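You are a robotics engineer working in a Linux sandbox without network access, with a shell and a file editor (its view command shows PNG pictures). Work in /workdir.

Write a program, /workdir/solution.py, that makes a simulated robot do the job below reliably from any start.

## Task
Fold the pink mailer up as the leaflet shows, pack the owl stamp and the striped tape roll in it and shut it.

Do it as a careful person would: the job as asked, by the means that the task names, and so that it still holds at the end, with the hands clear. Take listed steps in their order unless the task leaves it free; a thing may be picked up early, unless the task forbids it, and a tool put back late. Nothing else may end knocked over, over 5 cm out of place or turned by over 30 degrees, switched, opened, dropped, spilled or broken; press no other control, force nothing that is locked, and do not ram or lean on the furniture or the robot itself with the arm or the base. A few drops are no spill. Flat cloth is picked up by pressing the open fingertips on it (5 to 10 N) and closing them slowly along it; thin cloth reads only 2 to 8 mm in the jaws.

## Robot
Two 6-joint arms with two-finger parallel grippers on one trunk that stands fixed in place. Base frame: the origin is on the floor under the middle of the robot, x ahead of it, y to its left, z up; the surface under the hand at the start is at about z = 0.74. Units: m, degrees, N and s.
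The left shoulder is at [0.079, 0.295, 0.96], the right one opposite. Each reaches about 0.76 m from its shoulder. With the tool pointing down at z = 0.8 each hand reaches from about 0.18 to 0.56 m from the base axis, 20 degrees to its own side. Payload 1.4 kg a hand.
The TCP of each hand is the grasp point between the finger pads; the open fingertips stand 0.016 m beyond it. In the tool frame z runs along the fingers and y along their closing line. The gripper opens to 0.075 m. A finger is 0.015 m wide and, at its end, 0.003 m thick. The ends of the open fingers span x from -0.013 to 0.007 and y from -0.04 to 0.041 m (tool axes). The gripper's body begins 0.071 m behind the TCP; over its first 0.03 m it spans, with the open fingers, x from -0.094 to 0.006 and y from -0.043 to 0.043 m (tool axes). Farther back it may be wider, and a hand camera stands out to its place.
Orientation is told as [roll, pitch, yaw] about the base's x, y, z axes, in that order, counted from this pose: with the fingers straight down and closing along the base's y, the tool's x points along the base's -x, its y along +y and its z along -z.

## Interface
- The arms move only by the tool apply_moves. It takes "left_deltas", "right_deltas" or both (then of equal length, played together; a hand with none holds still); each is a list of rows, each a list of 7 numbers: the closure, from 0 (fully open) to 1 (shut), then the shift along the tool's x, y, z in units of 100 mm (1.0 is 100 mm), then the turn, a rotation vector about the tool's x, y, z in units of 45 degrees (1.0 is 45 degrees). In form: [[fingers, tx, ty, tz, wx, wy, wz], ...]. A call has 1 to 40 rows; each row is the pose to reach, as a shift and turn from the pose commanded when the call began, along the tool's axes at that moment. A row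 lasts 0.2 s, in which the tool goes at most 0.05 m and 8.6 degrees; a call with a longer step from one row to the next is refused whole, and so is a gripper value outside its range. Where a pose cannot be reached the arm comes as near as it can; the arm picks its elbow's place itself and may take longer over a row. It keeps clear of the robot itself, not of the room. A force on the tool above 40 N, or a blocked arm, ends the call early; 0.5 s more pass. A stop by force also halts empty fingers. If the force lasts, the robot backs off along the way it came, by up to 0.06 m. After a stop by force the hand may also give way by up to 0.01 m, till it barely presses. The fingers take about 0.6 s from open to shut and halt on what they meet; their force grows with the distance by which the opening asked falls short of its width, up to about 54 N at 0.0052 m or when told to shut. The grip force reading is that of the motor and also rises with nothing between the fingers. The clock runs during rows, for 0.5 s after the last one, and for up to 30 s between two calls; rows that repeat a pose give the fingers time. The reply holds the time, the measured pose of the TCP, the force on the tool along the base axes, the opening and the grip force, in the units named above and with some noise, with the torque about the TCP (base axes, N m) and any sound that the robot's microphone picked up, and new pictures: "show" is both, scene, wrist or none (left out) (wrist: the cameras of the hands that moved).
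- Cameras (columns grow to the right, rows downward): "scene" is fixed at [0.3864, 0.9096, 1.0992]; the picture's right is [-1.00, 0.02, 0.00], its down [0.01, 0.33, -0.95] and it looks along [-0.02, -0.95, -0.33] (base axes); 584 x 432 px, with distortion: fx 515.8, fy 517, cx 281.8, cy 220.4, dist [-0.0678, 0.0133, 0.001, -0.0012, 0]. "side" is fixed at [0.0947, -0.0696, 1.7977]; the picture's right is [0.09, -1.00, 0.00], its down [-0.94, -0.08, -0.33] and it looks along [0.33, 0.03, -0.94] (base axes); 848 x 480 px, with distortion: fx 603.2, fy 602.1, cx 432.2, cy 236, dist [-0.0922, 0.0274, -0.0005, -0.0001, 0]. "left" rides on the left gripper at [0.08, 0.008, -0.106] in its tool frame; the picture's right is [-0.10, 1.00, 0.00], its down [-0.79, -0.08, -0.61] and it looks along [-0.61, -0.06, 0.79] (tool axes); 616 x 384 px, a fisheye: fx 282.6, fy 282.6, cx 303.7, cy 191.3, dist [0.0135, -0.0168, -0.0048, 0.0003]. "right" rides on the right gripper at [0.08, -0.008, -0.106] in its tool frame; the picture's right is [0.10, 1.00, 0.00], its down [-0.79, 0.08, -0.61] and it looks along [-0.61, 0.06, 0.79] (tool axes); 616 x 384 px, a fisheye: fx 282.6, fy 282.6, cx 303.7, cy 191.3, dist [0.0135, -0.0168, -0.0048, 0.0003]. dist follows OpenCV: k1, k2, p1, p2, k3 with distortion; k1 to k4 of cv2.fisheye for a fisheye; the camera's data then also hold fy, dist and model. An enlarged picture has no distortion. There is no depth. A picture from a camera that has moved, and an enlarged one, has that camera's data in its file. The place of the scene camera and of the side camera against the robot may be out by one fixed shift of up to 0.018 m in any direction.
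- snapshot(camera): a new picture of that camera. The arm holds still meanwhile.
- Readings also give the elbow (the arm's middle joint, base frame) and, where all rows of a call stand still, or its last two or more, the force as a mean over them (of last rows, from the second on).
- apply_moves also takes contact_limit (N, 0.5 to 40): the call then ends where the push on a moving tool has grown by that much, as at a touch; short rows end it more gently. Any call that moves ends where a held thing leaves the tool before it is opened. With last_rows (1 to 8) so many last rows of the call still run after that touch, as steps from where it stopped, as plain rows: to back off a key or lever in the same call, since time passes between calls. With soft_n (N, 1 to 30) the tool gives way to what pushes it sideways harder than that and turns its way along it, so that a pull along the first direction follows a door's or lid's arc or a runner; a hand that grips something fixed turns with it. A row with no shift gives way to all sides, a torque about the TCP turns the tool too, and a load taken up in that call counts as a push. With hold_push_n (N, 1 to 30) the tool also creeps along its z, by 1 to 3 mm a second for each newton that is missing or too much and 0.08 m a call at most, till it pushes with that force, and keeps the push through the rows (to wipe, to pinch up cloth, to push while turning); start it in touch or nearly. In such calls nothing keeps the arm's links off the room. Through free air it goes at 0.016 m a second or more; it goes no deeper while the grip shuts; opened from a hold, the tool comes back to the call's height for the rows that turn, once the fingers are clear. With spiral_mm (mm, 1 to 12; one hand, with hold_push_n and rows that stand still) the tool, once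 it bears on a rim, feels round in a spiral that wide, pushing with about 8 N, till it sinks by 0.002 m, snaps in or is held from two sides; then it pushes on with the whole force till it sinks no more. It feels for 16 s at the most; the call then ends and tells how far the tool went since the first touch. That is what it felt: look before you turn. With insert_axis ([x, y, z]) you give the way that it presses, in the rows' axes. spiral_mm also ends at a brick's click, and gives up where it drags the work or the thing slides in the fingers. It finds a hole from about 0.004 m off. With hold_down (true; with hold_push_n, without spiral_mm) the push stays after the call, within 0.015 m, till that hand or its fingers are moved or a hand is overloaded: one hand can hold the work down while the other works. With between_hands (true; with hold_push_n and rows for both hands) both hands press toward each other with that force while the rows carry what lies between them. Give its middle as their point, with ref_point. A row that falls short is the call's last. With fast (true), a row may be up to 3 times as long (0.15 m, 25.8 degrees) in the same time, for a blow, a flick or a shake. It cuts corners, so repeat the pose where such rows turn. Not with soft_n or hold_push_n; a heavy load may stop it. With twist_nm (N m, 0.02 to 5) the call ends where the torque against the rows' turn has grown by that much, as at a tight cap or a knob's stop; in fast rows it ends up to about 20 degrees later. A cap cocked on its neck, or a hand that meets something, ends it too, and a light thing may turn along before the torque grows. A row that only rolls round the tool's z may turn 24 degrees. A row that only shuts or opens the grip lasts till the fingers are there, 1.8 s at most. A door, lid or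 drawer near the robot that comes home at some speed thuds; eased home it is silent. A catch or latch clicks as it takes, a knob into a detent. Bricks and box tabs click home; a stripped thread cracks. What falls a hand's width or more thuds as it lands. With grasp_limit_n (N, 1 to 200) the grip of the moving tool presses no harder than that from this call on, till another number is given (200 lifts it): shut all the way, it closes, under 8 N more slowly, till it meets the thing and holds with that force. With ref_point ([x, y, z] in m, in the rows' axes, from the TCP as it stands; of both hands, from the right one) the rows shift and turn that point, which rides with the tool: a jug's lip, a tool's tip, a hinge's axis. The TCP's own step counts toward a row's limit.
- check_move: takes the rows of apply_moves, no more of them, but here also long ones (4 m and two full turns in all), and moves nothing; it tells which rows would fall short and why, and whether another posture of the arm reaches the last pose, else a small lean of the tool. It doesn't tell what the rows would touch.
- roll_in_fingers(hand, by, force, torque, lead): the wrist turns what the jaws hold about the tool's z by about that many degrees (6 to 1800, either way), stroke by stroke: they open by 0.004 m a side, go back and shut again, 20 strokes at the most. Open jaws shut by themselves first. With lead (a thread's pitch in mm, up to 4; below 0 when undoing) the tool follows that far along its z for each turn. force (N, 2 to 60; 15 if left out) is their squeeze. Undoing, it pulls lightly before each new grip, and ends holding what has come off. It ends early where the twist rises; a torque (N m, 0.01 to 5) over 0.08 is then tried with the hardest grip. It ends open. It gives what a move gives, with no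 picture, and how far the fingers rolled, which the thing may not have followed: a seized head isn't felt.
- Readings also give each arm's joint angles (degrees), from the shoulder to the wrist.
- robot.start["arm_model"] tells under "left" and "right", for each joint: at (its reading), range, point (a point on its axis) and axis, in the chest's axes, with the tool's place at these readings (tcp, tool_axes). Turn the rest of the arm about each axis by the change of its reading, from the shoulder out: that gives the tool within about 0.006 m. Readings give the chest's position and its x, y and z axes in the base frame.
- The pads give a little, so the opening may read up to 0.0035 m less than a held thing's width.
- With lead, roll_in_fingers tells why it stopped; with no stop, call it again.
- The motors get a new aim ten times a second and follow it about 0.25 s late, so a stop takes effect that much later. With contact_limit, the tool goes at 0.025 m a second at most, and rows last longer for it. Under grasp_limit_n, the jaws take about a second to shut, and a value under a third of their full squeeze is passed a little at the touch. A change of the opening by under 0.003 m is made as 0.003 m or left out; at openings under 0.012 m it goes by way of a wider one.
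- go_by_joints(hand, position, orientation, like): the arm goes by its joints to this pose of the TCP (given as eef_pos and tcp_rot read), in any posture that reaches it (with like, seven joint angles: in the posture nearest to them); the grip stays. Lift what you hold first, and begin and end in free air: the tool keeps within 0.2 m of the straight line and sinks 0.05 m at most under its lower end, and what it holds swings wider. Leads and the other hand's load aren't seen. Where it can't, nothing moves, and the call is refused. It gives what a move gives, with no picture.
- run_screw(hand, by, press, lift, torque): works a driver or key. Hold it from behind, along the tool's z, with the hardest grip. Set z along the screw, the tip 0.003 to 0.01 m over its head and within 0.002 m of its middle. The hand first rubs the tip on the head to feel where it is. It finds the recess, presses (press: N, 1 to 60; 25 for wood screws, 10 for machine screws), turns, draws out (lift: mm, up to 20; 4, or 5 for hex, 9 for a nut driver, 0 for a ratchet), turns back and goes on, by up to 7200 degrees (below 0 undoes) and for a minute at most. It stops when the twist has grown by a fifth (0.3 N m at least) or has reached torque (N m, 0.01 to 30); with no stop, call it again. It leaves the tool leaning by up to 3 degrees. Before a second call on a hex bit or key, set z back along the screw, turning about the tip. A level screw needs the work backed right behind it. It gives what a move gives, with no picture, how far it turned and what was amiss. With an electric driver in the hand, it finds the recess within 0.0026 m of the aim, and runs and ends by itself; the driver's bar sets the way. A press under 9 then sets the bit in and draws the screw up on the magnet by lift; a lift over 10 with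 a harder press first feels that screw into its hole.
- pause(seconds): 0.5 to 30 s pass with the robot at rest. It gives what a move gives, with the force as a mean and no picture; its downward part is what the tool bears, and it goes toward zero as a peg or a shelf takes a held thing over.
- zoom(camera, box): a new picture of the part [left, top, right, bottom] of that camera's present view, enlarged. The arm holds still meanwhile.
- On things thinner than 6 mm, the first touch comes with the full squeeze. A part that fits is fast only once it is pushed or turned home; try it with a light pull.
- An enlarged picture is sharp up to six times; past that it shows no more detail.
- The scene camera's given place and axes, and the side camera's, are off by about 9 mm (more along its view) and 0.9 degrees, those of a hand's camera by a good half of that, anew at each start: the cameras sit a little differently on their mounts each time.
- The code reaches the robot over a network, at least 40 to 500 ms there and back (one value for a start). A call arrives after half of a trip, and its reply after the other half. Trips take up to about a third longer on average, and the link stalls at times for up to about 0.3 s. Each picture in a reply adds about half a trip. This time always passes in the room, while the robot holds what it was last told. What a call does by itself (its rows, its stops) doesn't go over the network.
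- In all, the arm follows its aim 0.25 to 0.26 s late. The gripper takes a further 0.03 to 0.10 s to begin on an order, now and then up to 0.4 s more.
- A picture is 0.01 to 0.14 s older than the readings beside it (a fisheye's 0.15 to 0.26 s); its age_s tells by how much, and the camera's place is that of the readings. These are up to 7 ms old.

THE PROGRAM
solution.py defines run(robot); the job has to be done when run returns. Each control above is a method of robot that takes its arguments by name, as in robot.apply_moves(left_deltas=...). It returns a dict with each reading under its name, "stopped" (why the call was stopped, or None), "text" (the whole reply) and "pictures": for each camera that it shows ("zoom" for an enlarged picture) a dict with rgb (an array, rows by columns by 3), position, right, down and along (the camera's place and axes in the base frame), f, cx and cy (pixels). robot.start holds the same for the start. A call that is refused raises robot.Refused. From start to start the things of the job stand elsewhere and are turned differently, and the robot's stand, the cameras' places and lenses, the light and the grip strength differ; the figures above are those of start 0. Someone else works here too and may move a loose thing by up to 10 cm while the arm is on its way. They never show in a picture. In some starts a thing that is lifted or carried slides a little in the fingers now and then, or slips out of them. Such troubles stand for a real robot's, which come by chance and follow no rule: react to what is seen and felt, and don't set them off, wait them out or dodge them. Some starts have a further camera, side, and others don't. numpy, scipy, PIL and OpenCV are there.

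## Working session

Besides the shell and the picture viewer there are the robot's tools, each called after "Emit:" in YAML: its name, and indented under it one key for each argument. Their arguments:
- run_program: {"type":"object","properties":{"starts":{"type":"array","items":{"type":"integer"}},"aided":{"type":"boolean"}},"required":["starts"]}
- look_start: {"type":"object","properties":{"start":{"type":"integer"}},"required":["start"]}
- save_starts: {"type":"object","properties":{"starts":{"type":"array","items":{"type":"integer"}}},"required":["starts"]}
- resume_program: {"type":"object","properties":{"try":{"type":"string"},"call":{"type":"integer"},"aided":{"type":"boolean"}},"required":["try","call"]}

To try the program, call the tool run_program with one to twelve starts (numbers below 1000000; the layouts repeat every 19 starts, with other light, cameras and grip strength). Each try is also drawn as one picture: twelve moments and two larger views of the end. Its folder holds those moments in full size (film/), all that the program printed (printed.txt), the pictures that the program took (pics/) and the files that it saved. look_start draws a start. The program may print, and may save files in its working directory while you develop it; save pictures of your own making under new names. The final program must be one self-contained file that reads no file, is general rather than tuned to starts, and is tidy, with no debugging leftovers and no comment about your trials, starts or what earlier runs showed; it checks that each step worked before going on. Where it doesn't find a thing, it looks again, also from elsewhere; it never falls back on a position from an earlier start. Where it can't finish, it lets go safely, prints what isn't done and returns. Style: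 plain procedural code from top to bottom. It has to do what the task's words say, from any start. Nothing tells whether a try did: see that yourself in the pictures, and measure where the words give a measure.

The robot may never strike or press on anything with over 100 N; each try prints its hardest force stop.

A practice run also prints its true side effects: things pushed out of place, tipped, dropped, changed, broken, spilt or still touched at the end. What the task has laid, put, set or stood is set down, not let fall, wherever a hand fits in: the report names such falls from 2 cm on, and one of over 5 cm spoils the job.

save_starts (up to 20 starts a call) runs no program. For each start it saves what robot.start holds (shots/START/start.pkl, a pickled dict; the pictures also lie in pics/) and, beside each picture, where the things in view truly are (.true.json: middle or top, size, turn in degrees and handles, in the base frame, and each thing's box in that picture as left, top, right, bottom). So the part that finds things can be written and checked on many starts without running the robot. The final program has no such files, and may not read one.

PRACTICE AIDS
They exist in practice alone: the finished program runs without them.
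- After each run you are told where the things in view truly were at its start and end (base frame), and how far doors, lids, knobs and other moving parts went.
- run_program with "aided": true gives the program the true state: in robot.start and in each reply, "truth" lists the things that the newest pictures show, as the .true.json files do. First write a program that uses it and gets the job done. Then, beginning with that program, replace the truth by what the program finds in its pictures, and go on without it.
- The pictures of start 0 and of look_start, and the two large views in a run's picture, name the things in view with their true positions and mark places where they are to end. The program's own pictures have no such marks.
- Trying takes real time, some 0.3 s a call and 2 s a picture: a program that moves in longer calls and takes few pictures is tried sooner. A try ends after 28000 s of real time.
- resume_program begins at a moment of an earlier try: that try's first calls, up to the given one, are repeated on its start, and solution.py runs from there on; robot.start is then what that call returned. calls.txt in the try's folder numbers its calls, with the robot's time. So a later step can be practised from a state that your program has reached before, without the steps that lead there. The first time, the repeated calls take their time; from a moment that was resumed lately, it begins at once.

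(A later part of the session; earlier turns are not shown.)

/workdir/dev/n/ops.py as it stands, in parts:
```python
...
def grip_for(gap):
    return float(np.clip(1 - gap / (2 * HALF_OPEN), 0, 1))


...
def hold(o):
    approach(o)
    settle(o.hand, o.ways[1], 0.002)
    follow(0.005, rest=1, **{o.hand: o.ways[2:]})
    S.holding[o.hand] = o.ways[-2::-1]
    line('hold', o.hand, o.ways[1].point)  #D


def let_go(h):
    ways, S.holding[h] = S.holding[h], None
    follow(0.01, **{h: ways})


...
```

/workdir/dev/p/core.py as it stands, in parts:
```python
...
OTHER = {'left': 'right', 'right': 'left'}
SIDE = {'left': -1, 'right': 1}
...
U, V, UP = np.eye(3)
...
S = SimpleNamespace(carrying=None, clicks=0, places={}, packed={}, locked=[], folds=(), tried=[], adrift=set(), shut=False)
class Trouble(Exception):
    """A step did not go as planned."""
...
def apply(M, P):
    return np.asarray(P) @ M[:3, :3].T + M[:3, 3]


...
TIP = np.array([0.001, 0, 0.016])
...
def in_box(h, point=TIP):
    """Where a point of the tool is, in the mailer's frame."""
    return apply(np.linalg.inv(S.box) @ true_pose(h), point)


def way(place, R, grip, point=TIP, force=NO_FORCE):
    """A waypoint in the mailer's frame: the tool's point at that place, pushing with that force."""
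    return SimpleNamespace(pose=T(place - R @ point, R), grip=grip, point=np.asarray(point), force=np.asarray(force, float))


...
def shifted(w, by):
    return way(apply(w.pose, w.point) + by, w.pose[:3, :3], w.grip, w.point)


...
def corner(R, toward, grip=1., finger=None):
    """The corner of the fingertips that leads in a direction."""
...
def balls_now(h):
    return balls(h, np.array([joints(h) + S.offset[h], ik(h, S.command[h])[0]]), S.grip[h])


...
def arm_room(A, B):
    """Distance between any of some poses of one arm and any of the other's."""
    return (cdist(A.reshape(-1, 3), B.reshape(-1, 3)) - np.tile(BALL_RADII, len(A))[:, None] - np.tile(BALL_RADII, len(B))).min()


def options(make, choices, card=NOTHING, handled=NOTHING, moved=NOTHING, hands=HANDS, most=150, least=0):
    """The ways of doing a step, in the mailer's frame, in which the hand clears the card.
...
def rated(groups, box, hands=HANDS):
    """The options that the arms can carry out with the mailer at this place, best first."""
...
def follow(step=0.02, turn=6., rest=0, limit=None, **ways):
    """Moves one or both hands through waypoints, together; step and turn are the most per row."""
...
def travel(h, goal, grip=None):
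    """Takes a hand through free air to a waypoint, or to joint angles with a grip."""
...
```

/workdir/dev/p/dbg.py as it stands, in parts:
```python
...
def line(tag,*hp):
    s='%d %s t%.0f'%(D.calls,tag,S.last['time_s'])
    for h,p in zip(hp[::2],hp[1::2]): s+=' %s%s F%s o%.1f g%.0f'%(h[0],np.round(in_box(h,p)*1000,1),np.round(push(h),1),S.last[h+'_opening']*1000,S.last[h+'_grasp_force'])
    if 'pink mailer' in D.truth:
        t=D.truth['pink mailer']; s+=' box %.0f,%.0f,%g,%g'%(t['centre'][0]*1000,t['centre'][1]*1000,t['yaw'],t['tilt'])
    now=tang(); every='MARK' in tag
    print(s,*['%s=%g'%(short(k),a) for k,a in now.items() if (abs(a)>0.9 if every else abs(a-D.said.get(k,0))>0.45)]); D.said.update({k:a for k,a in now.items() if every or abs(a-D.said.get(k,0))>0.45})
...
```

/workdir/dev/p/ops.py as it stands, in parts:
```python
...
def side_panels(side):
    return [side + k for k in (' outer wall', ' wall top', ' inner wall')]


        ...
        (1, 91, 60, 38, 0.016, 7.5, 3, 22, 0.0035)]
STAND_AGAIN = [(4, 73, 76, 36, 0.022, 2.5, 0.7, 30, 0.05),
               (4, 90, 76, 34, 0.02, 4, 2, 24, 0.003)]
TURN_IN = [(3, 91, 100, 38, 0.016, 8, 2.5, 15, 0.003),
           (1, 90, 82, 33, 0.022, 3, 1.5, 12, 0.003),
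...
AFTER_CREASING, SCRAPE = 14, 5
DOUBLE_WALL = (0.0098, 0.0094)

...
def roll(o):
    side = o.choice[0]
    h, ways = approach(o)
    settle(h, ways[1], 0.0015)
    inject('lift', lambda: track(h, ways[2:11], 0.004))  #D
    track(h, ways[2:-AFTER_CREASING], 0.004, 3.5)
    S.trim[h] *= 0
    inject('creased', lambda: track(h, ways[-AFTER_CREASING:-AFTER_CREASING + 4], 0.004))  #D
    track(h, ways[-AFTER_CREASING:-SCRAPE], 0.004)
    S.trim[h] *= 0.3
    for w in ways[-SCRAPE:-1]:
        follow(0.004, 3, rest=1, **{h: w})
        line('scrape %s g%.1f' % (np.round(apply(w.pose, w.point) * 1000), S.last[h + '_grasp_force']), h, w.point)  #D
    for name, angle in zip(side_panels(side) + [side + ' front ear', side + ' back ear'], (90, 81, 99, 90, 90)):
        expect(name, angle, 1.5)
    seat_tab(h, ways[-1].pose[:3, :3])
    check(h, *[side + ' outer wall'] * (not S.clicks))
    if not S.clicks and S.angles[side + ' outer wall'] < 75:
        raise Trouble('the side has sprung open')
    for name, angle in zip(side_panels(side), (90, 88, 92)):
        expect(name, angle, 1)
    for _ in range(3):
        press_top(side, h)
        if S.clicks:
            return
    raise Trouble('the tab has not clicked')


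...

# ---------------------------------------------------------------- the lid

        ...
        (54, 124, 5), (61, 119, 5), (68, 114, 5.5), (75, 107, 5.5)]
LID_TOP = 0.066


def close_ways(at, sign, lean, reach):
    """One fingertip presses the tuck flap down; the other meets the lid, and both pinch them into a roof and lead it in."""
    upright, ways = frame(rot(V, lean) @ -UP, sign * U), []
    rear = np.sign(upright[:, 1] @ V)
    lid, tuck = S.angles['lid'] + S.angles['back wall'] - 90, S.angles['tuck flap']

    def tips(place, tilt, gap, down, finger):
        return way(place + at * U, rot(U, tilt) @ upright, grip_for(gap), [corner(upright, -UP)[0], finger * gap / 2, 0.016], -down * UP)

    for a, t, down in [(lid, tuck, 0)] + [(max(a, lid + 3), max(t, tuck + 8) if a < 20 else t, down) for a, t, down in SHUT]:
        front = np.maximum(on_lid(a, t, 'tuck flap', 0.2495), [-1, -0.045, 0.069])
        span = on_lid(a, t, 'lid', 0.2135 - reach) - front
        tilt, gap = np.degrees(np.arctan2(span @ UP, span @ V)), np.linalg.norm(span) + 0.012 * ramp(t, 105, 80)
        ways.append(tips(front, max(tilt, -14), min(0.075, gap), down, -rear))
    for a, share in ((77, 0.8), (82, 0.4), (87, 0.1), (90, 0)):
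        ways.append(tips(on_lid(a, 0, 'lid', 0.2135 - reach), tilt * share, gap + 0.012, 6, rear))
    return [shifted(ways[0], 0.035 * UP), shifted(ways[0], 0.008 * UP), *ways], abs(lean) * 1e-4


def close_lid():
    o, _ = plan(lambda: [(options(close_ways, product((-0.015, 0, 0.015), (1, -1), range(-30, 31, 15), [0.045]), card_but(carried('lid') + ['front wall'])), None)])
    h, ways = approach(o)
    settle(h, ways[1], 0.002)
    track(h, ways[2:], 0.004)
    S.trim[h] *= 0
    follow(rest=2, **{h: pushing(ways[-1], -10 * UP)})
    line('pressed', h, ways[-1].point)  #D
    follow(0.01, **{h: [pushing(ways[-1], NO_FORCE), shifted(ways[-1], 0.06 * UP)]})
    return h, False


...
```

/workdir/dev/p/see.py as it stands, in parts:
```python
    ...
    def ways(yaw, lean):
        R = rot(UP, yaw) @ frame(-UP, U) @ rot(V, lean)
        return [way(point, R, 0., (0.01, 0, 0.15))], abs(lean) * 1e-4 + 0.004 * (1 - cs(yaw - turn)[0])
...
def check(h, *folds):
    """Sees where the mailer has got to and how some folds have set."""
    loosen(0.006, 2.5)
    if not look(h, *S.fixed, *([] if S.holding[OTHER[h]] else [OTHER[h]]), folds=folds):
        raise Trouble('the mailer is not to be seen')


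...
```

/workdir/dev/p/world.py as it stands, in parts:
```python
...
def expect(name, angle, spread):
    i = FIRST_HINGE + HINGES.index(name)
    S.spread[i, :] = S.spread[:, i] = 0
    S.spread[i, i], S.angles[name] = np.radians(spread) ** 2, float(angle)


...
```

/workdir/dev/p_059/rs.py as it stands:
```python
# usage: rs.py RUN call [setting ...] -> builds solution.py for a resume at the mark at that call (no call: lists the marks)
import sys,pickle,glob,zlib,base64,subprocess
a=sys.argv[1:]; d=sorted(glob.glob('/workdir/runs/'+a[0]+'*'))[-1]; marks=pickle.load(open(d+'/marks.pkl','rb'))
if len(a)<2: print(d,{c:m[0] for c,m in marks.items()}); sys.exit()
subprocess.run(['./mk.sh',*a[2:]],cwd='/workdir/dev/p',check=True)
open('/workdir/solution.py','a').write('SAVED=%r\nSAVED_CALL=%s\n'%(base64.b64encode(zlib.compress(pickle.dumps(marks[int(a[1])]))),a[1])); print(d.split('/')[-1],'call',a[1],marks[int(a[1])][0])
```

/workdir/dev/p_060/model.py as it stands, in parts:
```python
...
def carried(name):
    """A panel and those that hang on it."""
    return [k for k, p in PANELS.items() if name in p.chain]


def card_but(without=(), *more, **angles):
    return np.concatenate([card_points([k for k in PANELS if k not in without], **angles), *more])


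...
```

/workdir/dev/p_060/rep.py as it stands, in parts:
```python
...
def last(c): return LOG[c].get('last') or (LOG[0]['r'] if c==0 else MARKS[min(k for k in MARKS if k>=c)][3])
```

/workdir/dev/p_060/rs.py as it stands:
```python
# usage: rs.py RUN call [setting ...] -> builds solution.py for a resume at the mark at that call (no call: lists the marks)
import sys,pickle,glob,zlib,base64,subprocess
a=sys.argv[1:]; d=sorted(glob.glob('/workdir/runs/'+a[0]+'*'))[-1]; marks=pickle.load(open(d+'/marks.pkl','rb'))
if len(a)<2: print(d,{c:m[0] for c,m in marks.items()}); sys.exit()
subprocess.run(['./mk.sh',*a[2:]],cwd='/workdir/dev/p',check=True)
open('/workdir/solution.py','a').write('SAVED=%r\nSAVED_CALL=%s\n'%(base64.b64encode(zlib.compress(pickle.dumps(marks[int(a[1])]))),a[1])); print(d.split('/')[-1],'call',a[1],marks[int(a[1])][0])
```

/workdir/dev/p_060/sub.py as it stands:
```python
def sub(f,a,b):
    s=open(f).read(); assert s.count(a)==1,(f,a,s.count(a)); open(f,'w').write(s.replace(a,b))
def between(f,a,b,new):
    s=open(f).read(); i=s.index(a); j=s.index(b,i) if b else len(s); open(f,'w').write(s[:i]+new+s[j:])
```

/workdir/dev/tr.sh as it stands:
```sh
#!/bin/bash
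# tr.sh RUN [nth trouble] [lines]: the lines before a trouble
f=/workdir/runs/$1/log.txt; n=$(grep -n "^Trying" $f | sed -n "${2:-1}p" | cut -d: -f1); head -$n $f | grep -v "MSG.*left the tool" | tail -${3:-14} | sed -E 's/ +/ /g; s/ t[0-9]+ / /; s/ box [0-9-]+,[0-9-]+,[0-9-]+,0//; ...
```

```bash
cd /workdir/dev/p; for r in 106 101 100; do python3 rs.py 061_start$r | sed -E 's/.*(pack the stamp and the tape)/\1/' ; done; cat mk.sh; cat see.py
```

```text
pack the stamp and the tape', 728: 'shut the lid', 764: 'shut the lid', 796: 'shut the lid', 873: 'shut the lid', 882: 'shut the lid'}
pack the stamp and the tape', 670: 'shut the lid', 705: 'shut the lid', 735: 'shut the lid', 811: 'shut the lid', 819: 'shut the lid'}
pack the stamp and the tape', 728: 'shut the lid', 763: 'shut the lid', 799: 'shut the lid', 879: 'shut the lid', 911: 'shut the lid', 921: 'shut the lid'}
#!/bin/bash
cd /workdir/dev/p; cat core.py model.py vis.py world.py find.py see.py place.py ops.py pack.py main.py dbg.py > /workdir/solution.py; echo TOFILE=1 >> /workdir/solution.py; for a in "$@"; do if [ -f "$a" ]; then cat "$a"; else echo "$a"; fi >> /workdir/solution.py; done; python3 -m py_compile /workdir/solution.py


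# ---------------------------------------------------------------- looking

FOLD_RANGES = {'back ear': (0, 120), 'front ear': (-50, 120), 'front wall': (0, 110), 'back wall': (0, 96), 'inner wall': (0, 40),
               'lid wing': (0, 120), 'tuck flap': (0, 100)}
MOVED = (0.17, 0.17, 35)


def furnish(without=None):
    """Gathers points on the things that stand round the mailer."""
    S.things = cKDTree(np.concatenate([NOTHING, *[apply(flat_pose(*place), SHAPES[k].body) for k, place in S.places.items() if k != without]]))


def overview():
    """Whole pictures from all cameras, with the free hands out of the way."""
    for h in HANDS:
        if not S.holding[h]:
            park(h)
    return [view_of(k, note(S.robot.snapshot(camera=k))['pictures'][k], S.last) for k in (*S.fixed, *HANDS)]


def glance(point, turn=0, hands=HANDS):
    """A view from a hand that is brought over a point in the mailer's frame; turn picks another side to look from."""
    def ways(yaw, lean):
        R = rot(UP, yaw) @ frame(-UP, U) @ rot(V, lean)
        return [way(point, R, 0., (0.01, 0, 0.15))], abs(lean) * 1e-4 + 0.004 * (1 - cs(yaw - turn)[0])
    found = best(S.box, [(options(ways, product(range(0, 360, 30), range(-30, 31, 15)), card_but(), hands=hands, least=0.025), None)])
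    if found is None:
        raise Trouble('no place to look from')
    park(OTHER[found.worker.hand])
    travel(found.worker.hand, found.worker.ways[0])
    return picture(found.worker.hand)


def survey():
    """Finds the mailer and what stands round it, and sees that both hands' cameras have it in sight."""
    views = overview()
    for view in views:
        S.box = flat_pose(*locate([view], mailer_shape(), (0.4, 0.1, -90), (0.3, 0.4, 180), 20000)[0])
        found = take_in(views)
        if found:
            break
    else:
        raise Trouble('the mailer is not to be seen')
    S.edge = table_edge(found)
    S.places['leaflet'], _ = locate(found, SHAPES['leaflet'], (0.7, 0.15, 0), (0.2, 0.35, 35), 20000)
    for h in set(HANDS) - {view.name for view in found}:
        with suppress(Trouble):
            found += take_in([glance(0.05 * UP, hands=[h])])
    find_tray(found)


def find_tray(views):
    known = 'tray' in S.places
    place, scores = locate(views, SHAPES['tray'], *((S.places['tray'], (0.11, 0.11, 30)) if known else ((0.42, -0.1, 0), (0.28, 0.32, 90))), 8000)
    print('   tray', np.round(place * [1000, 1000, 1]), scores.round(2), item_truth('tray'))  #D
    if scores.max() > 0.4 or not known:
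        S.places['tray'] = place
    for name in ITEMS:
        if name not in S.packed:
            find_item(views, name, S.places['tray'], 0.16)
    furnish()
    show_places()  #D


def find_item(views, name, middle, span):
    """Looks for a thing round a place and tells whether it shows there."""
    places = [locate([view], SHAPES[name], middle, (span, span, 180), int(3000 + 3e5 * span ** 2)) for view in views]
    place, (score,) = max(places, key=lambda found: found[1][0])
    print('   item', name[:4], *['%s%s%.2f' % (v.name[0], np.round(p * [1000, 1000, 1]), s[0]) for v, (p, s) in zip(views, places)], item_truth(name))  #D
    if score > 0.5:
        S.places[name] = place
    return score > 0.5


def outline_share(view, without=()):
    """How much of the mailer's outline shows where it is thought to be."""
    e = visible_edges(view, S.box, S.angles, ~np.isin(list(PANELS), without))
    if not len(e.points):
        return 0.
    clear = e.free & (sample(view.features, e.at[None])[0, :, 3] < 0.3)
    return (clear & (match_edges(view, e, 4, True)[1] > 0)).sum() / max(clear.sum(), 30)


def lock(view, without, span=None):
    """Tries a view by itself, after a search within a span if one is given; where the outline fits, notes how its camera stands."""
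    before, reaches = deepcopy((S.box, S.angles, S.offset, S.spread)), (20, 14, 9, 6, 4, 3)
    if span:
        view.guess = np.linalg.inv(flat_pose(*locate([view], mailer_shape(without), flat_place(S.box), span, 5000)[0])) @ view.camera
        reaches = (200, 100, *reaches)
        loosen(0.05, 15)
    observe([view], reaches)
    view.share = outline_share(view, without)  #D
    view.guess = np.linalg.inv(S.box) @ view.camera if outline_share(view, without) > 0.6 else None
    (S.box, S.angles, S.offset, S.spread), view.error = before, np.zeros(6)
    place_camera(view)
    return view.guess is not None


def likely_folds(name):
    """The angles at which a fold may be found; a side's three folds are sought together."""
    if 'outer wall' in name:
        tops = {rest: np.interp(rest, [30, 75, 115, 180], [0, 48, 48, 80]) for rest in range(12, 185, 6)}
        return [dict(zip(carried(name), (a, top, rest - top))) for a in range(2, 91, 4) for rest, top in tops.items() if rest < 40 + 1.7 * a]
    if name == 'lid':
        return [{name: a, 'tuck flap': b} for a in range(-9, 96, 4) for b in range(0, 115, 8) if a < 70 or b < 30 or 80 < b < 70 + 2.5 * (100 - a)]
    low, high = FOLD_RANGES[name.replace('left ', '').replace('right ', '')]
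    return [{name: a} for a in range(low, high + 1, 2)]


def take_in(views, folds=()):
    """Brings the mailer's place and some of its folds up to date; gives the views in which it was found."""
    without = [k for name in folds for k in carried(name)]
    for h in {view.name for view in views} & set(HANDS):
        age_offsets(h)
    lost = [view for view in views if not lock(view, without)]
    if any([lock(view, without, MOVED) for view in lost]):
        loosen(0.04, 10)
    found, spread = [view for view in views if view.guess is not None], S.spread.copy()
    observe(found, (200, 100, 6, 4, 3))
    if found and folds:
        S.spread = spread
        S.seen = {name: scan(found, name, likely_folds(name)) for name in folds}
        observe(found, (6, 4, 3))
    told(views, lost, folds)  #D
    return found


def look(*cameras, folds=()):
    return take_in([picture(name) for name in cameras], folds)


def check(h, *folds):
    """Sees where the mailer has got to and how some folds have set."""
    loosen(0.006, 2.5)
    if not look(h, *S.fixed, *([] if S.holding[OTHER[h]] else [OTHER[h]]), folds=folds):
        raise Trouble('the mailer is not to be seen')


def still_there(h):
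    """Has a hand look at the mailer, and the other cameras too if it sees too little."""
    before = S.box
    if not (look(h) or look(*S.fixed, OTHER[h])) or apart(before, S.box)[0] > 0.015 or apart(before, S.box)[1] > 6:
        raise Trouble('the mailer is not where it was')


def approach(o):
    """Brings a hand to the first waypoint of an option, has it look from there and lays the waypoints out anew."""
    go_line(o)  #D
    S.tried.append(label(o.hand, o))
    if not S.holding[OTHER[o.hand]]:
        park(OTHER[o.hand])
    travel(o.hand, o.ways[0])
    still_there(o.hand)
    o.ways = o.make(*o.choice)[0] or o.ways
    return o.hand, o.ways


def free_hands():
    """The working hand lets go and draws back, and then the holding one; a thing that is being carried is kept."""
    for h in sorted(HANDS, key=lambda h: bool(S.holding[h])):
        with suppress(Trouble, S.robot.Refused):
            if S.holding[h]:
                let_go(h)
        with suppress(Trouble, S.robot.Refused):
            if in_box(h)[2] < 0.25:
                draw_back(h, S.grip[h] if S.carrying == h else grip_for(S.last[h + '_opening'] + 0.014), 0.04, 0.035)
```

```bash
cd /workdir/dev; cp -r p p_061; cd p
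PYTHONPATH=. python3 - <<'EOF'
from sub import *
between('ops.py','    seat_tab(h, ways[-1].pose[:3, :3])','# ---------------------------------------------------------------- the lid','''    astride = way(in_box(h) * [1, 1, 0] + 0.028 * UP, ways[-1].pose[:3, :3], grip_for(0.024))
    for again in (False, True):
        if again:
            travel(h, shifted(astride, 0.065 * UP))
            follow(0.008, **{h: astride})
        seat_tab(h, astride)
        check(h, *[side + ' outer wall'] * (not S.clicks))
        if not S.clicks and S.angles[side + ' outer wall'] < 75:
            raise Trouble('the side has sprung open')
        for name, angle in zip(side_panels(side), (90, 88, 92)):
            expect(name, angle, 1)
        for across in (0.083, 0.081):
            press_top(side, h, across)
        if S.clicks:
            return
    raise Trouble('the tab has not clicked')


def seat_tab(h, astride):
    """The fingers slide down the double wall till its tab clicks into the slot; that takes a loose pinch."""
    S.trim[h] *= 0
    R, top = astride.pose[:3, :3], apply(astride.pose, TIP)
    for i, gap in enumerate(DOUBLE_WALL):
        if S.clicks:
            break
        if i or in_box(h, corner(R, -UP))[2] < 0.014 or S.grip[h] < grip_for(0.016):
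            follow(0.006, **{h: [way(place, R, grip_for(0.016)) for place in (in_box(h), top)]})
            follow(rest=2, **{h: way(top, R, grip_for(gap))})
        goal = top * [1, 1, 0] + (in_box(h)[2] - 0.007) * UP
        for force in (4, 7, 10, 13):
            if S.last[h + '_grasp_force'] > 25 or in_box(h)[2] < goal[2]:
                break
            follow(0.004, rest=1, **{h: way(goal, R, grip_for(gap), force=-force * UP)})
            line('slide %.1f %d g%.1f' % (gap * 1000, force, S.last[h + '_grasp_force']), h, TIP)  #D
        follow(0.01, **{h: way(in_box(h), R, grip_for(gap), force=-2 * UP)})
    free = way(in_box(h), R, astride.grip)
    follow(0.01, **{h: [free, free, shifted(free, 0.075 * UP)]})


def press_top(side, h, across):
    """Presses the top of a double wall, which sends the tab right home."""
    spots = [SIDE[side] * across * U + v * V + 0.064 * UP for v in (-0.025, -0.01, 0.005)]
    presses = options(press_ways, product(spots, [V, U], [0.75, 1.], (1, -1), range(-30, 31, 10), [15]), card_but(side_panels(side)), hands=[h])
    found = [o for o in rated(presses, S.box) if (o.choice[1] is V) == (o.choice[2] < 1) and arm_room(o.balls, balls_now(OTHER[h])) > 0.008]
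    if found:
        hold(found[0])
        let_go(h)


''')
sub('ops.py','DOUBLE_WALL = (0.0098, 0.0094)','DOUBLE_WALL = (0.0098, 0.0094, 0.0101, 0.0096, 0.0099)')
sub('ops.py','''STAND_AGAIN = [(4, 73, 76, 36, 0.022, 2.5, 0.7, 30, 0.05),
               (4, 90, 76, 34, 0.02, 4, 2, 24, 0.003)]''','''STAND_AGAIN = [(4, 73, 76, 36, 0.022, 2.5, 0.7, 30, 0.05),
               (1, 73, 76, 36, 0.022, 2, 0.7, 28, 0.014),
               (4, 90, 76, 34, 0.02, 2.5, 1.5, 24, 0.003)]''')
sub('ops.py',"range(-30, 31, 15), [0.045]), card_but(carried('lid')","range(-30, 31, 15), [REACH]), card_but(carried('lid')")
sub('ops.py',"tilt * share, gap + 0.012, 6, rear)","tilt * share, 0.057, 6, rear)")
sub('ops.py',"LID_TOP = 0.066","LID_TOP = 0.066\nREACH = 0.03")
EOF
cat sub.py; grep -n "def seat_tab" -B22 ops.py | head -40; python3 rs.py 061_start106 796 "TROUBLES=1"
```

```text
def sub(f,a,b):
    s=open(f).read(); assert s.count(a)==1,(f,a,s.count(a)); open(f,'w').write(s.replace(a,b))
def between(f,a,b,new):
    s=open(f).read(); i=s.index(a); j=s.index(b,i) if b else len(s); open(f,'w').write(s[:i]+new+s[j:])
369-        follow(0.004, 3, rest=1, **{h: w})
370-        line('scrape %s g%.1f' % (np.round(apply(w.pose, w.point) * 1000), S.last[h + '_grasp_force']), h, w.point)  #D
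371-    for name, angle in zip(side_panels(side) + [side + ' front ear', side + ' back ear'], (90, 81, 99, 90, 90)):
372-        expect(name, angle, 1.5)
373-    astride = way(in_box(h) * [1, 1, 0] + 0.028 * UP, ways[-1].pose[:3, :3], grip_for(0.024))
374-    for again in (False, True):
375-        if again:
376-            travel(h, shifted(astride, 0.065 * UP))
377-            follow(0.008, **{h: astride})
378-        seat_tab(h, astride)
379-        check(h, *[side + ' outer wall'] * (not S.clicks))
380-        if not S.clicks and S.angles[side + ' outer wall'] < 75:
381-            raise Trouble('the side has sprung open')
382-        for name, angle in zip(side_panels(side), (90, 88, 92)):
383-            expect(name, angle, 1)
384-        for across in (0.083, 0.081):
385-            press_top(side, h, across)
386-        if S.clicks:
387-            return
388-    raise Trouble('the tab has not clicked')
389-
390-
391:def seat_tab(h, astride):
061_start106 call 796 shut the lid
```

Emit:
resume_program:
  try: "061_start106"
  call: 796
  aided: true

```text
start 106: the program ran to its end; ended at 1666 s after 67 calls; force stops 0; side effects: none; picture: runs/062_start106/film.png
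truly, at the start (base frame, m): pink mailer middle [0.326, 0.053, 0.741], turned -104.0 degrees; owl stamp middle [0.543, -0.182, 0.753], turned 129.0 degrees; pink mailer inside top [0.33, 0.052, 0.743], turned -104.0 degrees; striped tape roll middle [0.475, -0.227, 0.753], turned -56.0 degrees; pink mailer front wall middle [0.246, 0.073, 0.741], turned to 0.0 degrees (shut 90.0, open 0.0); pink mailer left outer wall middle [0.356, 0.169, 0.741], turned to -0.0 degrees (shut 90.0, open 0.0); pink mailer left front ear middle [0.274, 0.177, 0.741], turned to -0.0 degrees (shut 90.0, open 0.0); pink mailer back wall middle [0.406, 0.032, 0.741], turned to -0.0 degrees (shut 90.0, open 0.0); pink mailer left back ear middle [0.431, 0.137, 0.741], turned to 0.0 degrees (shut 90.0, open 0.0); pink mailer left wall top middle [0.364, 0.203, 0.741], turned to -0.0 degrees (shut 90.0, open 0.0); pink mailer left inner wall middle [0.373, 0.236, 0.741], turned to -0.0 degrees (shut 90.0, open 0.0); pink mailer right outer wall middle [0.296, -0.063, 0.741], turned to -0.0 degrees (shut 90.0, open 0.0); pink mailer right front ear middle [0.22, -0.031, 0.741], turned to -0.0 degrees (shut 90.0, open 0.0); pink mailer right back ear middle [0.378, -0.072, 0.741], turned to 0.0 degrees (shut 90.0, open 0.0); pink mailer lid middle [0.485, 0.012, 0.741], turned to -0.0 degrees (shut 90.0, open 0.0); pink mailer left lid wing middle [0.51, 0.109, 0.741], turned to 0.0 degrees (shut 90.0, open 0.0)
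truly, at the end (base frame, m): pink mailer middle [0.368, 0.122, 0.741], turned -69.0 degrees; owl stamp middle [0.379, 0.088, 0.752], turned -159.0 degrees; pink mailer inside top [0.371, 0.124, 0.743], turned -69.0 degrees; striped tape roll middle [0.355, 0.146, 0.752], turned 53.0 degrees; pink mailer left wall top middle [0.337, 0.201, 0.805], turned to 89.6 degrees (shut 90.0, open 0.0); pink mailer left outer wall middle [0.335, 0.205, 0.773], turned to 89.6 degrees (shut 90.0, open 0.0); pink mailer left lid wing middle [0.341, 0.193, 0.779], turned to 93.0 degrees (shut 90.0, open 0.0); pink mailer left inner wall middle [0.338, 0.198, 0.774], turned to 89.7 degrees (shut 90.0, open 0.0)
truly, parts that move: pink mailer front wall turns from 90 (shut) to 0 (open) degrees: 0 at the start, 0 to 153.9 on the way, 89.2 at the end; pink mailer left outer wall turns from 90 (shut) to 0 (open) degrees: -0 at the start, -0.2 to 90.5 on the way, 89.6 at the end; pink mailer left front ear turns from 90 (shut) to 0 (open) degrees: -0 at the start, -55 to 172 on the way, 89.4 at the end; pink mailer back wall turns from 90 (shut) to 0 (open) degrees: -0 at the start, -0.1 to 91.2 on the way, 91.2 at the end; pink mailer left back ear turns from 90 (shut) to 0 (open) degrees: 0 at the start, 0 to 164.1 on the way, 89.5 at the end; pink mailer left wall top turns from 90 (shut) to 0 (open) degrees: -0 at the start, -0.7 to 99 on the way, 89.6 at the end; pink mailer left inner wall turns from 90 (shut) to 0 (open) degrees: -0 at the start, -0.5 to 110.1 on the way, 89.7 at the end; pink mailer right outer wall turns from 90 (shut) to 0 (open) degrees: -0 at the start, -0.2 to 90.5 on the way, 89.6 at the end
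END cpu22 ['shut the lid'] troubles 0
```

```bash
cd /workdir; ls runs | tail -14 | tr '\n' ' '; cat > dev/lid.sh <<'EOF'
#!/bin/bash
awk '/go .*close_ways/{p++} p>=1' /workdir/runs/$1/log.txt | grep -E "^[0-9]+ (t|pressed|see|hold) | go |Trying" | sed -E 's/ +/ /g; s/^[0-9]+ t \[[^]]*\] t[0-9]+ //; s/ o[0-9.]+ g[0-9]+//; s/^[lr]\[[^ ]+ ([^]]*)\] F\[[^ ]+ /\1 F[/; s/ (fw|[lr][fb]e|[lr]ow|[lr]wt|[lr]iw|bw)[=:][0-9.\/]+//g' | cut -c1-110 | head -${2:-30}
EOF
chmod +x dev/lid.sh; dev/lid.sh 062_start106
```

```text
060_start94 061_start100 061_start101 061_start102 061_start104 061_start106 061_start107 061_start109 061_start93 061_start94 061_start96 061_start97 061_start99 062_start106  go left room 37/37 cost 3 [17 29 80 62 58 -47] close_ways 0.015 -1 -30 0.03
822 see l1.00/1.00 e[-4 -7 -1] t1597 box 376,121,-69,0
20.4 185.6 F[0.2 -0.3] box 376,121,-69,0 tf=57.7
9.7 173.9 F[-0.1 -0.8] box 376,121,-69,0 l=4.9 tf=70.1
-2.2 163.6 F[-0 -1.3] box 376,121,-69,0 l=9.6 tf=79
-7.8 151.1 F[0.1 -2.9] box 376,121,-69,0 l=13.5 tf=93.7
-8.7 142.9 F[0.4 -3.7] box 376,121,-69,0 l=14.1 tf=104.3
-6.7 135.1 F[0.8 -4.1] box 374,120,-69,0 l=15.2 tf=117.3
-0.4 127.9 F[0.5 -4.1] box 373,120,-69,0 l=13.4 tf=133
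-4 121.1 F[-0.4 -3.8] box 373,120,-69,0 l=16.7 tf=136.3
-14.2 111.1 F[-0.9 -4.1] box 373,120,-69,0 l=26.8
-26.3 97.8 F[-0.1 -4.6] box 372,121,-69,0 l=40.7 tf=133.5
-37.7 81 F[0.2 -4] box 371,122,-69,0 l=55.8 tf=127.8
-41.1 71.4 F[0.6 -3.6] box 370,123,-69,0 l=61.9 tf=124.3
-42.4 64.6 F[0.3 -2.8] box 372,123,-69,0 l=68.5 tf=121.1
-42.9 66.9 F[-0.6 -2.1] box 376,123,-68,0 l=73.5 tf=113.1
-15.9 77.9 F[-1.2 -2.6] box 368,123,-69,0 l=75 tf=101.5
-16.1 73.3 F[-0.9 -3.1] box 368,123,-69,0 l=80 tf=98.4
-17 67.5 F[-0.7 -3.3] box 368,123,-69,0 l=85.7 tf=93.8
-17.4 63.9 F[-0.6 -3.2] box 368,121,-69,0 l=89.6 tf=90
846 pressed t1633 l[8.7 -19.3 60.9] F[0.5 -1.6 -8.3] box 368,122,-69,0 l=91.4 tf=88.1
851 see l1.00/0.97 sc0.90/0.91 si0.94/0.94 r0.96/0.97 e[-4 -6 -1] l:89/91.4 [6] t1636 box 368,122,-69,0
 go left room 65/65 cost 0 [30 28 106 45 90 50] press_ways [0 -0.035 0.063] [1 0 0] 0.5 1 0 13
854 see l0.98/0.98 e[-4 -6 -1] t1648 box 368,122,-69,0
857 hold t1654 l[-3.9 -34 60.8] F[0.1 -0.3 -11.7] box 368,122,-69,0
862 see l0.99/0.97 sc0.87/0.93 si0.89/0.92 r0.94/0.95 e[-4 -6 -1] l:89/91.5 [10] t1656 box 368,122,-69,0
```

```bash
cd /workdir/dev; W=200 ./tr.sh 061_start93 1 12; grep -m1 -A12 "^Trying" ../runs/061_start93/log.txt | cut -c1-170 | tail -11 | head -5; echo; W=220 ./tr.sh 061_start94 1 14| sed -E 's/ (fw|[lr][fb]e|[lr]ow|[lr]wt|[lr]iw)[=:][0-9.\/]+//g'; echo;  W=200 ./tr.sh 061_start97 2 8| sed -E 's/ (fw|[lr][fb]e|[lr]ow|[lr]wt|[lr]iw)[=:][0-9.\/]+//g';  grep -A12 "^Trying.*no room" ../runs/061_start97/log.txt | cut -c1-170 | sed -E 's/ (fw|[lr][fb]e|[lr]ow|[lr]wt|[lr]iw)[=:][0-9.\/]+//g'
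```

```text
28 turn l[-78.5 75.9 -1.7] F[-0.2 0.2 -13] o42.7 g14 lbe=44.5
34 see l0.91/0.95 sc0.95/0.95 si0.99/0.98 r1.00/0.98 e[4 -0 1] lbe:16/17.3 [56] lbe=17.3
34 == MARK lift the back ears cpu8 lbe=17.3 rbe=16.5
 go left room 53/53 cost 0 [1 28 125 26 90 19] press_ways [-0.03 0.083 0] [1 0 0] 0.6 1 0 17
36 see l0.92/0.92 e[4 -1 1]
38 hold l[-30 84.6 1.3] F[-0.1 -0.4 -15.6] o30.1 g0
 go right room 58/53 cost 11 [39 65 70 25 49 29] sweep_ways right back ear 0.078 45 0 -90 165
40 see r?0.50/0.07 e[4 -1 1]
43 see sc0.94/0.95 si1.00/1.00 l0.89/0.89 e[4 -1 1]
48 t [130 77 12] r[143.7 79.9 19.8] F[-10.6 1.4 -11.6]
 MSG 49 ['stopped in row 4 (right hand): the force on the tool passed its limit at 40 N (the readings are from after the']
Trying again to fold the back ears: a move was cut short: stopped in row 4 (right hand): the force on the tool passed its limit at 40 N (the readings are from after the stop); the commanded pose is no
62 see l0.99/0.99 r0.98/0.98 sc0.96/0.96 si1.00/1.00 e[4 -0 1] rbe:16/17.6 [60] t106 box 249,227,-73,0 rbe=17.6
  go left room 79/47 cost 1 [-0 35 116 38 87 17] press_ways [-0.03 0.083 0] [1 0 0] 0.6 1 -10 17
64 see l0.96/0.96 e[4 -0 1]   t112 box 249,227,-73,0
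67 hold t118 l[-28.8 85.5 1.6] F[0.2 -1.1 -17.1] o30.1 g0 box 249,227,-73,0
  go right room 47/47 cost 11 [37 65 73 23 48 57] sweep_ways right back ear 0.078 45 0 -60 165

 tray [480 -175 20] [0.24 0.36 1] None
 item tape s[326 -74 167]0.00 l[496 -203 139]0.24 r[494 -214 23]0.85 T[500 -213 753] 19 0
 places leaf[799 225 -11] tray[480 -175 20] tape[494 -214 23] edge 0.299
 move [0.408 0.119 -137.167] -> [0.41 0.054 -132.713] room 17 cost 4/3 n134 from 10 cost 8
 go left room 74/74 cost 0 [15 33 106 41 89 58] carry_ways front wall -0.02 -1 0
629 see l?0.01/0.40 e[-7 2 -0]
631 see sc0.73/0.70 r0.80/0.80 e[-5 2 0]
635 carried l[27.3 -6.5 41.9] F[0.2 0.2 -0.9] o2.5 g55
640 see l?0.08/0.45 sc0.72/0.71 r0.78/0.78 e[-4 3 1]
 go right room 25/18 cost 2 [11 47 88 38 77 -61] pick_ways tape roll 140 -15
 item tape r[500 -207 148]1.00 T[500 -213 753] 19 0
646 down r[137.2 245.3 14.6] F[-0.2 -0.1 -1.4] o67.6 g0
647 gripped r[137.7 244.1 11.3] F[0 -0.1 -0.1]
Trying again to pack the stamp and the tape: the tape roll is not in the fingers

581 see l0.63/0.68 e[-7 -0 -1] l=-0.7
 item owl l[359 80 141]0.81 T[364 82 752] 142 0
581 == MARK pack the stamp and the tape cpu118 bw=89.6
 item tape s[319 -222 243]0.56 l[320 -205 -112]0.60 r[311 -230 -20]0.97 T[320 -222 753] -100 0
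 tray [355 -234 80] [0.52 0.49 0.95] None
 item tape s[320 -223 195]0.57 l[320 -205 -4]0.59 r[310 -230 146]0.98 T[320 -222 753] -100 0
 places leaf[594 167 8] tray[355 -234 80] tape[310 -230 146] edge 0.172
Trying again to pack the stamp and the tape: no room for the hands
Trying again to pack the stamp and the tape: no room for the hands
588 TROUBLE t1165 box 383,108,-128,0
591 see l0.98/0.99 r0.94/0.94 sc0.97/0.97 e[-2 -2 0]  t1165 box 383,108,-128,0
   item tape s[319 -222 64]0.56 l[319 -221 12]0.64 r[320 -223 11]0.98 T[320 -222 753] -100 0
   tray [363 -232 80] [0.51 0.71 1] None
   item tape s[320 -223 198]0.57 l[319 -222 191]0.64 r[320 -222 43]0.98 T[320 -222 753] -100 0
   places leaf[594 167 8] tray[363 -232 80] tape[320 -222 43] edge 0.172
  move [0.381 0.106 -127.508] -> [0.377 0.093 -130.478] room 21 cost 6/6 n30 from None
  go left room 68/68 cost 0 [20 31 109 45 91 73] carry_ways front wall -0.02 -1 0
599 see l0.61/0.65 e[-2 -2 0]  t1184 box 383,108,-128,0
607 carried t1195 l[-12.3 -32 43.5] F[1.2 -0.7 -5.8] o2.4 g58 box 390,88,-130,0
612 see l0.64/0.69 sc0.97/0.97 r0.87/0.90 e[-2 -1 0]  t1201 box 389,88,-130,0
  go right room 21/18 cost 2 [16 18 140 7 86 -16] pick_ways tape roll 80 -15
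```

```bash
cd /workdir/dev/p; sed -n '/^def card_room/,$p' place.py; cat pack.py
```

```text
def card_room(places):
    """How far the mailer stays from the things round it, and its base from the table's edge, at each of some places."""
    M = np.array(list(panel_frames(np.eye(4), S.angles).values()))[EDGE_PANEL[::3]]
    dots = laid_out(np.einsum('nij,nj->ni', M[:, :3, :3], EDGE_POINTS[::3]) + M[:, :3, 3], places)
    base = laid_out(border(0.088, 0.052, 0, 2) if S.angles['back wall'] > 20 else border(0.06, 0.05, 0, 2) + 0.055 * V, places)
    return np.minimum(S.things.query(dots, distance_upper_bound=0.03)[0].min(1), base[..., 0].min(1) - S.edge + 0.008)


def route_to(goal):
    """Places through which the mailer can slide to a goal without brushing anything, or None."""
    here = flat_place(S.box)
    need = min(CLEAR, card_room(here[None])[0]) - 0.004
    middles = [(here + goal) / 2, np.r_[goal[:2], here[2]], np.r_[here[:2], goal[2]]]
    for aside, middle in product([(0, 0, 0), (0, 0.04, 0), (-0.03, 0.02, 0), (-0.03, 0.07, 0)], middles):
        legs = [(here, middle + aside), (middle + aside, goal)]
        path = np.concatenate([np.linspace(a, b, 2 + int(np.abs((b - a) / [0.012, 0.012, 4]).max()))[1:] for a, b in legs])
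        if card_room(path).min() >= need:
            return path


def better_place(jobs, least_cost, top):
    """The route to a place where one of the jobs can be done with more merit than that, or None."""
    here, path = flat_place(S.box), None
    places = np.random.default_rng(0).uniform(*WORKSPACE, (4000, 3))
    if not handles():
        places[:, 2] = here[2]
    places = places[card_room(places) > CLEAR]
    scale = [0.025, 0.025, 6e-5]
    effort = np.linalg.norm((places - here) * scale, axis=1) + np.linalg.norm((places - HANDY) * scale, axis=1) - np.linalg.norm((here - HANDY) * scale)
    for count, i in enumerate(np.argsort(effort)):
        if merit(ROOMY, least_cost) - effort[i] < top or path is not None and count > 250:
            break
        found = best(flat_pose(*places[i]), jobs)
        if found and found.merit - effort[i] > top:
            route = route_to(places[i])
            if route is not None:
                path, top = route, found.merit - effort[i]
                S.why = 'room %.0f cost %.0f/%.0f n%d' % (found.room * 1000, found.cost * 1000, least_cost * 1000, count)  #D
    return path


def plan(make_jobs):
    """Chooses one of some jobs and the hands' ways for it, after moving the mailer if the arms lack room where it lies."""
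    for moves_left in range(4, -1, -1):
        jobs = [job for job in make_jobs() if [] not in job]
        found = best(S.box, jobs)
        least_cost = min([sum(min(group.options[0].cost for group in side) for side in job if side) for job in jobs], default=0)
        if not jobs or not moves_left or found and found.merit > merit(0.012, least_cost + 0.004):
            break
        if moves_left == 4:
            find_tray(overview())
        path = better_place(jobs, least_cost, found.merit + 0.003 if found else -np.inf)
        if path is None:
            break
        print('  move', np.round(flat_place(S.box), 3), '->', np.round(path[-1], 3), S.why, 'from', found and '%.0f cost %.0f' % (found.room * 1000, found.cost * 1000))  #D
        carry([flat_pose(*place) for place in path])
    if found is None:
        raise Trouble('no room for the hands')
    S.room = found.room  #D
    return found.worker, found.helper


def handles():
    """Places on upright panels by which the mailer can be taken."""
    if S.angles['front wall'] > 65:
        return [('front wall', at) for at in (-0.04, -0.02, 0.02, 0.04)] + [(side + ' outer wall', -0.025) for side in S.locked]
    return [(name, 0.0775) for name in BACK_EARS if S.angles[name] > 65]


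def taken_along(M, w):
    M = np.linalg.inv(S.box) @ M
    return way(apply(M @ w.pose, w.point), M[:3, :3] @ w.pose[:3, :3], w.grip, w.point, w.force)


def carry_ways(name, at, sign, lean, path):
    ways, _ = clamp_ways(name, at, sign, lean)
    return ways[:4] + [taken_along(M, ways[3]) for M in path] + [taken_along(path[-1], w) for w in ways[2::-1]], 0.01 * (1 + ways[0].pose[2, 2])


def drag_ways(turn, sign, lean, path):
    """With nothing to take hold of, the shut fingers press on the blank's middle and slide it."""
    ways, cost = press_ways(np.array([0, 0.06, 0]), rot(UP, turn) @ U, 1., sign, lean, 9)
    pull = pushing(ways[3], ways[3].force + 7 * unit((np.linalg.inv(S.box) @ path[-1])[:3, 3]))
    return ways + [taken_along(M, pull) for M in path] + [taken_along(path[-1], w) for w in ways[::-1]], cost


def carry(path):
    """Slides the mailer along a path, or as far along it as one grasp allows."""
    for share in (1, 0.7, 0.45, 0.25):
        part = path[:int(np.ceil(len(path) * share))]
        ways = [group for name, at in handles() for group in options(carry_ways, product([name], [at], (1, -1), range(-45, 46, 15), [part]), moved=card_but([name]))]
        found = best(S.box, [(ways or options(drag_ways, product(range(0, 180, 30), (1, -1), (-15, 0, 15), [part]), moved=card_but()), None)])
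        if found and found.room > 0.005:
            break
    if not found:
        raise Trouble('the mailer cannot be moved')
    S.room = found.room  #D
    h, ways = approach(found.worker)
    settle(h, ways[1], 0.002)
    follow(0.006, rest=1, **{h: ways[2:4]})
    before = true_pose(h)
    if handles():
        ways = [taken_along(M, standing(h)) for M in part]
        follow(0.012, 4, rest=1, **{h: ways})
        settle(h, ways[-1], 0.003)
    else:
        follow(0.012, 4, rest=1, **{h: ways[4:-4]})
    after = true_pose(h)
    line('carried', h, TIP)  #D
    draw_back(h, 0.55 if handles() else 1., 0, 0.055)
    R = rotv(logr(after[:3, :3] @ before[:3, :3].T) * UP)
    S.box = T((apply(after, TIP) - R @ apply(before, TIP)) * [1, 1, 0], R) @ S.box
    loosen(0.008, 3)
    check(h)


# ---------------------------------------------------------------- packing

ITEMS = {'owl stamp': 0.042, 'tape roll': 0.048}
PAD = np.array([-0.003, 0, 0.009])
PAD_HEIGHT = 0.011
TRAY_FLOOR = 0.004
SLOT = 0.028


def pick_ways(name, turn, lean):
    M = np.linalg.inv(S.box) @ flat_pose(*S.places[name])
    R = frame(-UP, M[:3, :3] @ rot(UP, turn) @ V) @ rot(V, lean)
    on_tray = (np.abs(apply(np.linalg.inv(flat_pose(*S.places['tray'])), [*S.places[name][:2], TABLE])[:2]) < [0.06, 0.09]).all()
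    place = M[:3, 3] + (PAD_HEIGHT + (TRAY_FLOOR if on_tray else CARD * in_mailer(name))) * UP
    grip = grip_for(ITEMS[name] + (0.008 if in_mailer(name) else 0.02))
    return [way(place + z * UP, R, grip, PAD) for z in (0.1, 0.025, 0)], abs(lean) * 1e-4


def put_ways(name, at, sign, lean):
    R, place = frame(-UP, sign * U) @ rot(V, lean), at * U + (CARD + PAD_HEIGHT) * UP
    ways = [way(place + z * UP, R, grip_for(ITEMS[name] + 0.004), PAD) for z in (0.085, 0.012, 0)]
    return ways[:2] + [pushing(ways[2], -3 * UP)], abs(lean) * 1e-4


def in_mailer(name):
    return (np.abs(apply(np.linalg.inv(S.box), [*S.places[name][:2], TABLE])[:2]) < [0.066, 0.036]).all()


def picks(name, **only):
    turns = (0, 180) if name == 'owl stamp' else range(0, 360, 20)
    furnish(without=name)
    found = rated(options(pick_ways, product([name], turns, only.get('leans', range(-45, 46, 15))), card_but(), most=300), S.box, only.get('hands', HANDS))
    furnish()
    return found


def put_job(name, h, leans):
    slots = [-np.sign(at[0]) * SLOT for at in S.packed.values()] or [-SLOT, SLOT]
    return options(put_ways, product([name], slots, (1, -1), leans), card_but(['base']), hands=[h], least=0.009), None


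def seek(name):
    """Looks for a thing all over the table, from afar and then from nearer."""
    for attempt in range(5):
        views = overview() if not attempt else [glance(apply(np.linalg.inv(S.box), [*S.places['tray'][:2], TABLE]) * (attempt % 2), 90 * attempt)]
        if find_item(views, name, S.places['tray'], 0.16) or find_item(views, name, (0.42, 0, 0), 0.45):
            return
    raise Trouble('the %s is not to be seen' % name)


def holds(h, name):
    return ITEMS[name] - 0.007 < S.last[h + '_opening'] < ITEMS[name] + 0.011


def pick_up(name):
    """Takes a thing with the hand and the lean with which it can also be put into the mailer."""
    def jobs():
        found = [o for o in picks(name) if o.room > 0.006]
        return [put_job(name, h, {o.choice[2] for o in found if o.hand == h}) for h in HANDS]

    seek(name)
    put, _ = plan(jobs)
    h, lean = put.hand, put.choice[3]
    park(OTHER[h])
    for _ in range(4):
        found = picks(name, hands=[h], leans=[lean])
        if not found:
            raise Trouble('the %s is out of reach' % name)
        o, expected = min(found, key=lambda o: apart(S.box @ o.ways[0].pose, S.command[h])[1] * 4e-5 - merit(o.room, o.cost)), S.places[name]
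        go_line(o)  #D
        travel(h, o.ways[0])
        view = picture(h)
        if not (find_item([view], name, expected, 0.025) or find_item([view], name, expected, 0.13)):
            raise Trouble('the %s is not where it was' % name)
        if np.linalg.norm((S.places[name] - expected)[:2]) < 0.012:
            break
    turn = o.choice[1] + expected[2] - S.places[name][2]
    ways, _ = pick_ways(name, turn if name == 'tape roll' else 180 * round(turn / 180), lean)
    settle(h, ways[1], 0.002)
    follow(0.006, rest=1, **{h: ways[2]})
    line('down', h, PAD)  #D
    for w in ways:
        w.grip = 1.
    follow(rest=5, limit=20, **{h: ways[2]})
    line('gripped', h, PAD)  #D
    if not holds(h, name):
        raise Trouble('the %s is not in the fingers' % name)
    S.carrying, S.lean = h, lean
    del S.places[name]
    furnish()
    follow(0.01, **{h: ways[1::-1]})


def put_in(name):
    """Sets the thing in the fingers down in the mailer."""
    h = S.carrying
    found = best(S.box, [put_job(name, h, [S.lean])]) or best(S.box, [put_job(name, h, range(-45, 46, 15))])
    if found is None:
        raise Trouble('no room to put the %s in' % name)
    ways = found.worker.ways
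    go_line(found.worker)  #D
    free = ways[2].grip
    for w in ways:
        w.grip = 1.
    travel(h, ways[0])
    still_there(h)
    if not holds(h, name):
        raise Trouble('the %s has slipped' % name)
    settle(h, ways[0], 0.0015)
    line('above', h, PAD)  #D
    track(h, [shifted(ways[1], 0.03 * UP), ways[1]], 0.008)
    follow(0.004, rest=1, **{h: ways[2]})
    line('set', h, PAD)  #D
    S.carrying = None
    for w in ways:
        w.grip = grip_for(max(S.last[h + '_opening'] + 0.005, 2 * HALF_OPEN * (1 - free)))
    follow(rest=3, limit=200, **{h: ways[2]})
    line('opened', h, PAD)  #D
    follow(0.008, **{h: [pushing(ways[2], NO_FORCE), ways[1], ways[0]]})
    S.packed[name] = found.worker.choice[1], 0
    check(h)


def pack(names):
    """Puts a thing into the mailer and sees that it lies there."""
    name, S.folds = names[0], []
    if S.carrying and not holds(S.carrying, name):
        S.carrying = None
    if not S.carrying:
        pick_up(name)
    put_in(name)
    at = apply(S.box, [*S.packed.pop(name), 0])
    for turn in (90, 0, 180):
        view = glance(np.array([0, -0.01, 0.02]), turn)
        loosen(0.004, 2)
        take_in([view])
        if find_item([view], name, (*at[:2], 0), 0.04) and in_mailer(name):
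            S.packed[name] = apply(np.linalg.inv(S.box), [*S.places.pop(name)[:2], TABLE])[:2]
            return
    raise Trouble('the %s does not lie in the mailer' % name)
```

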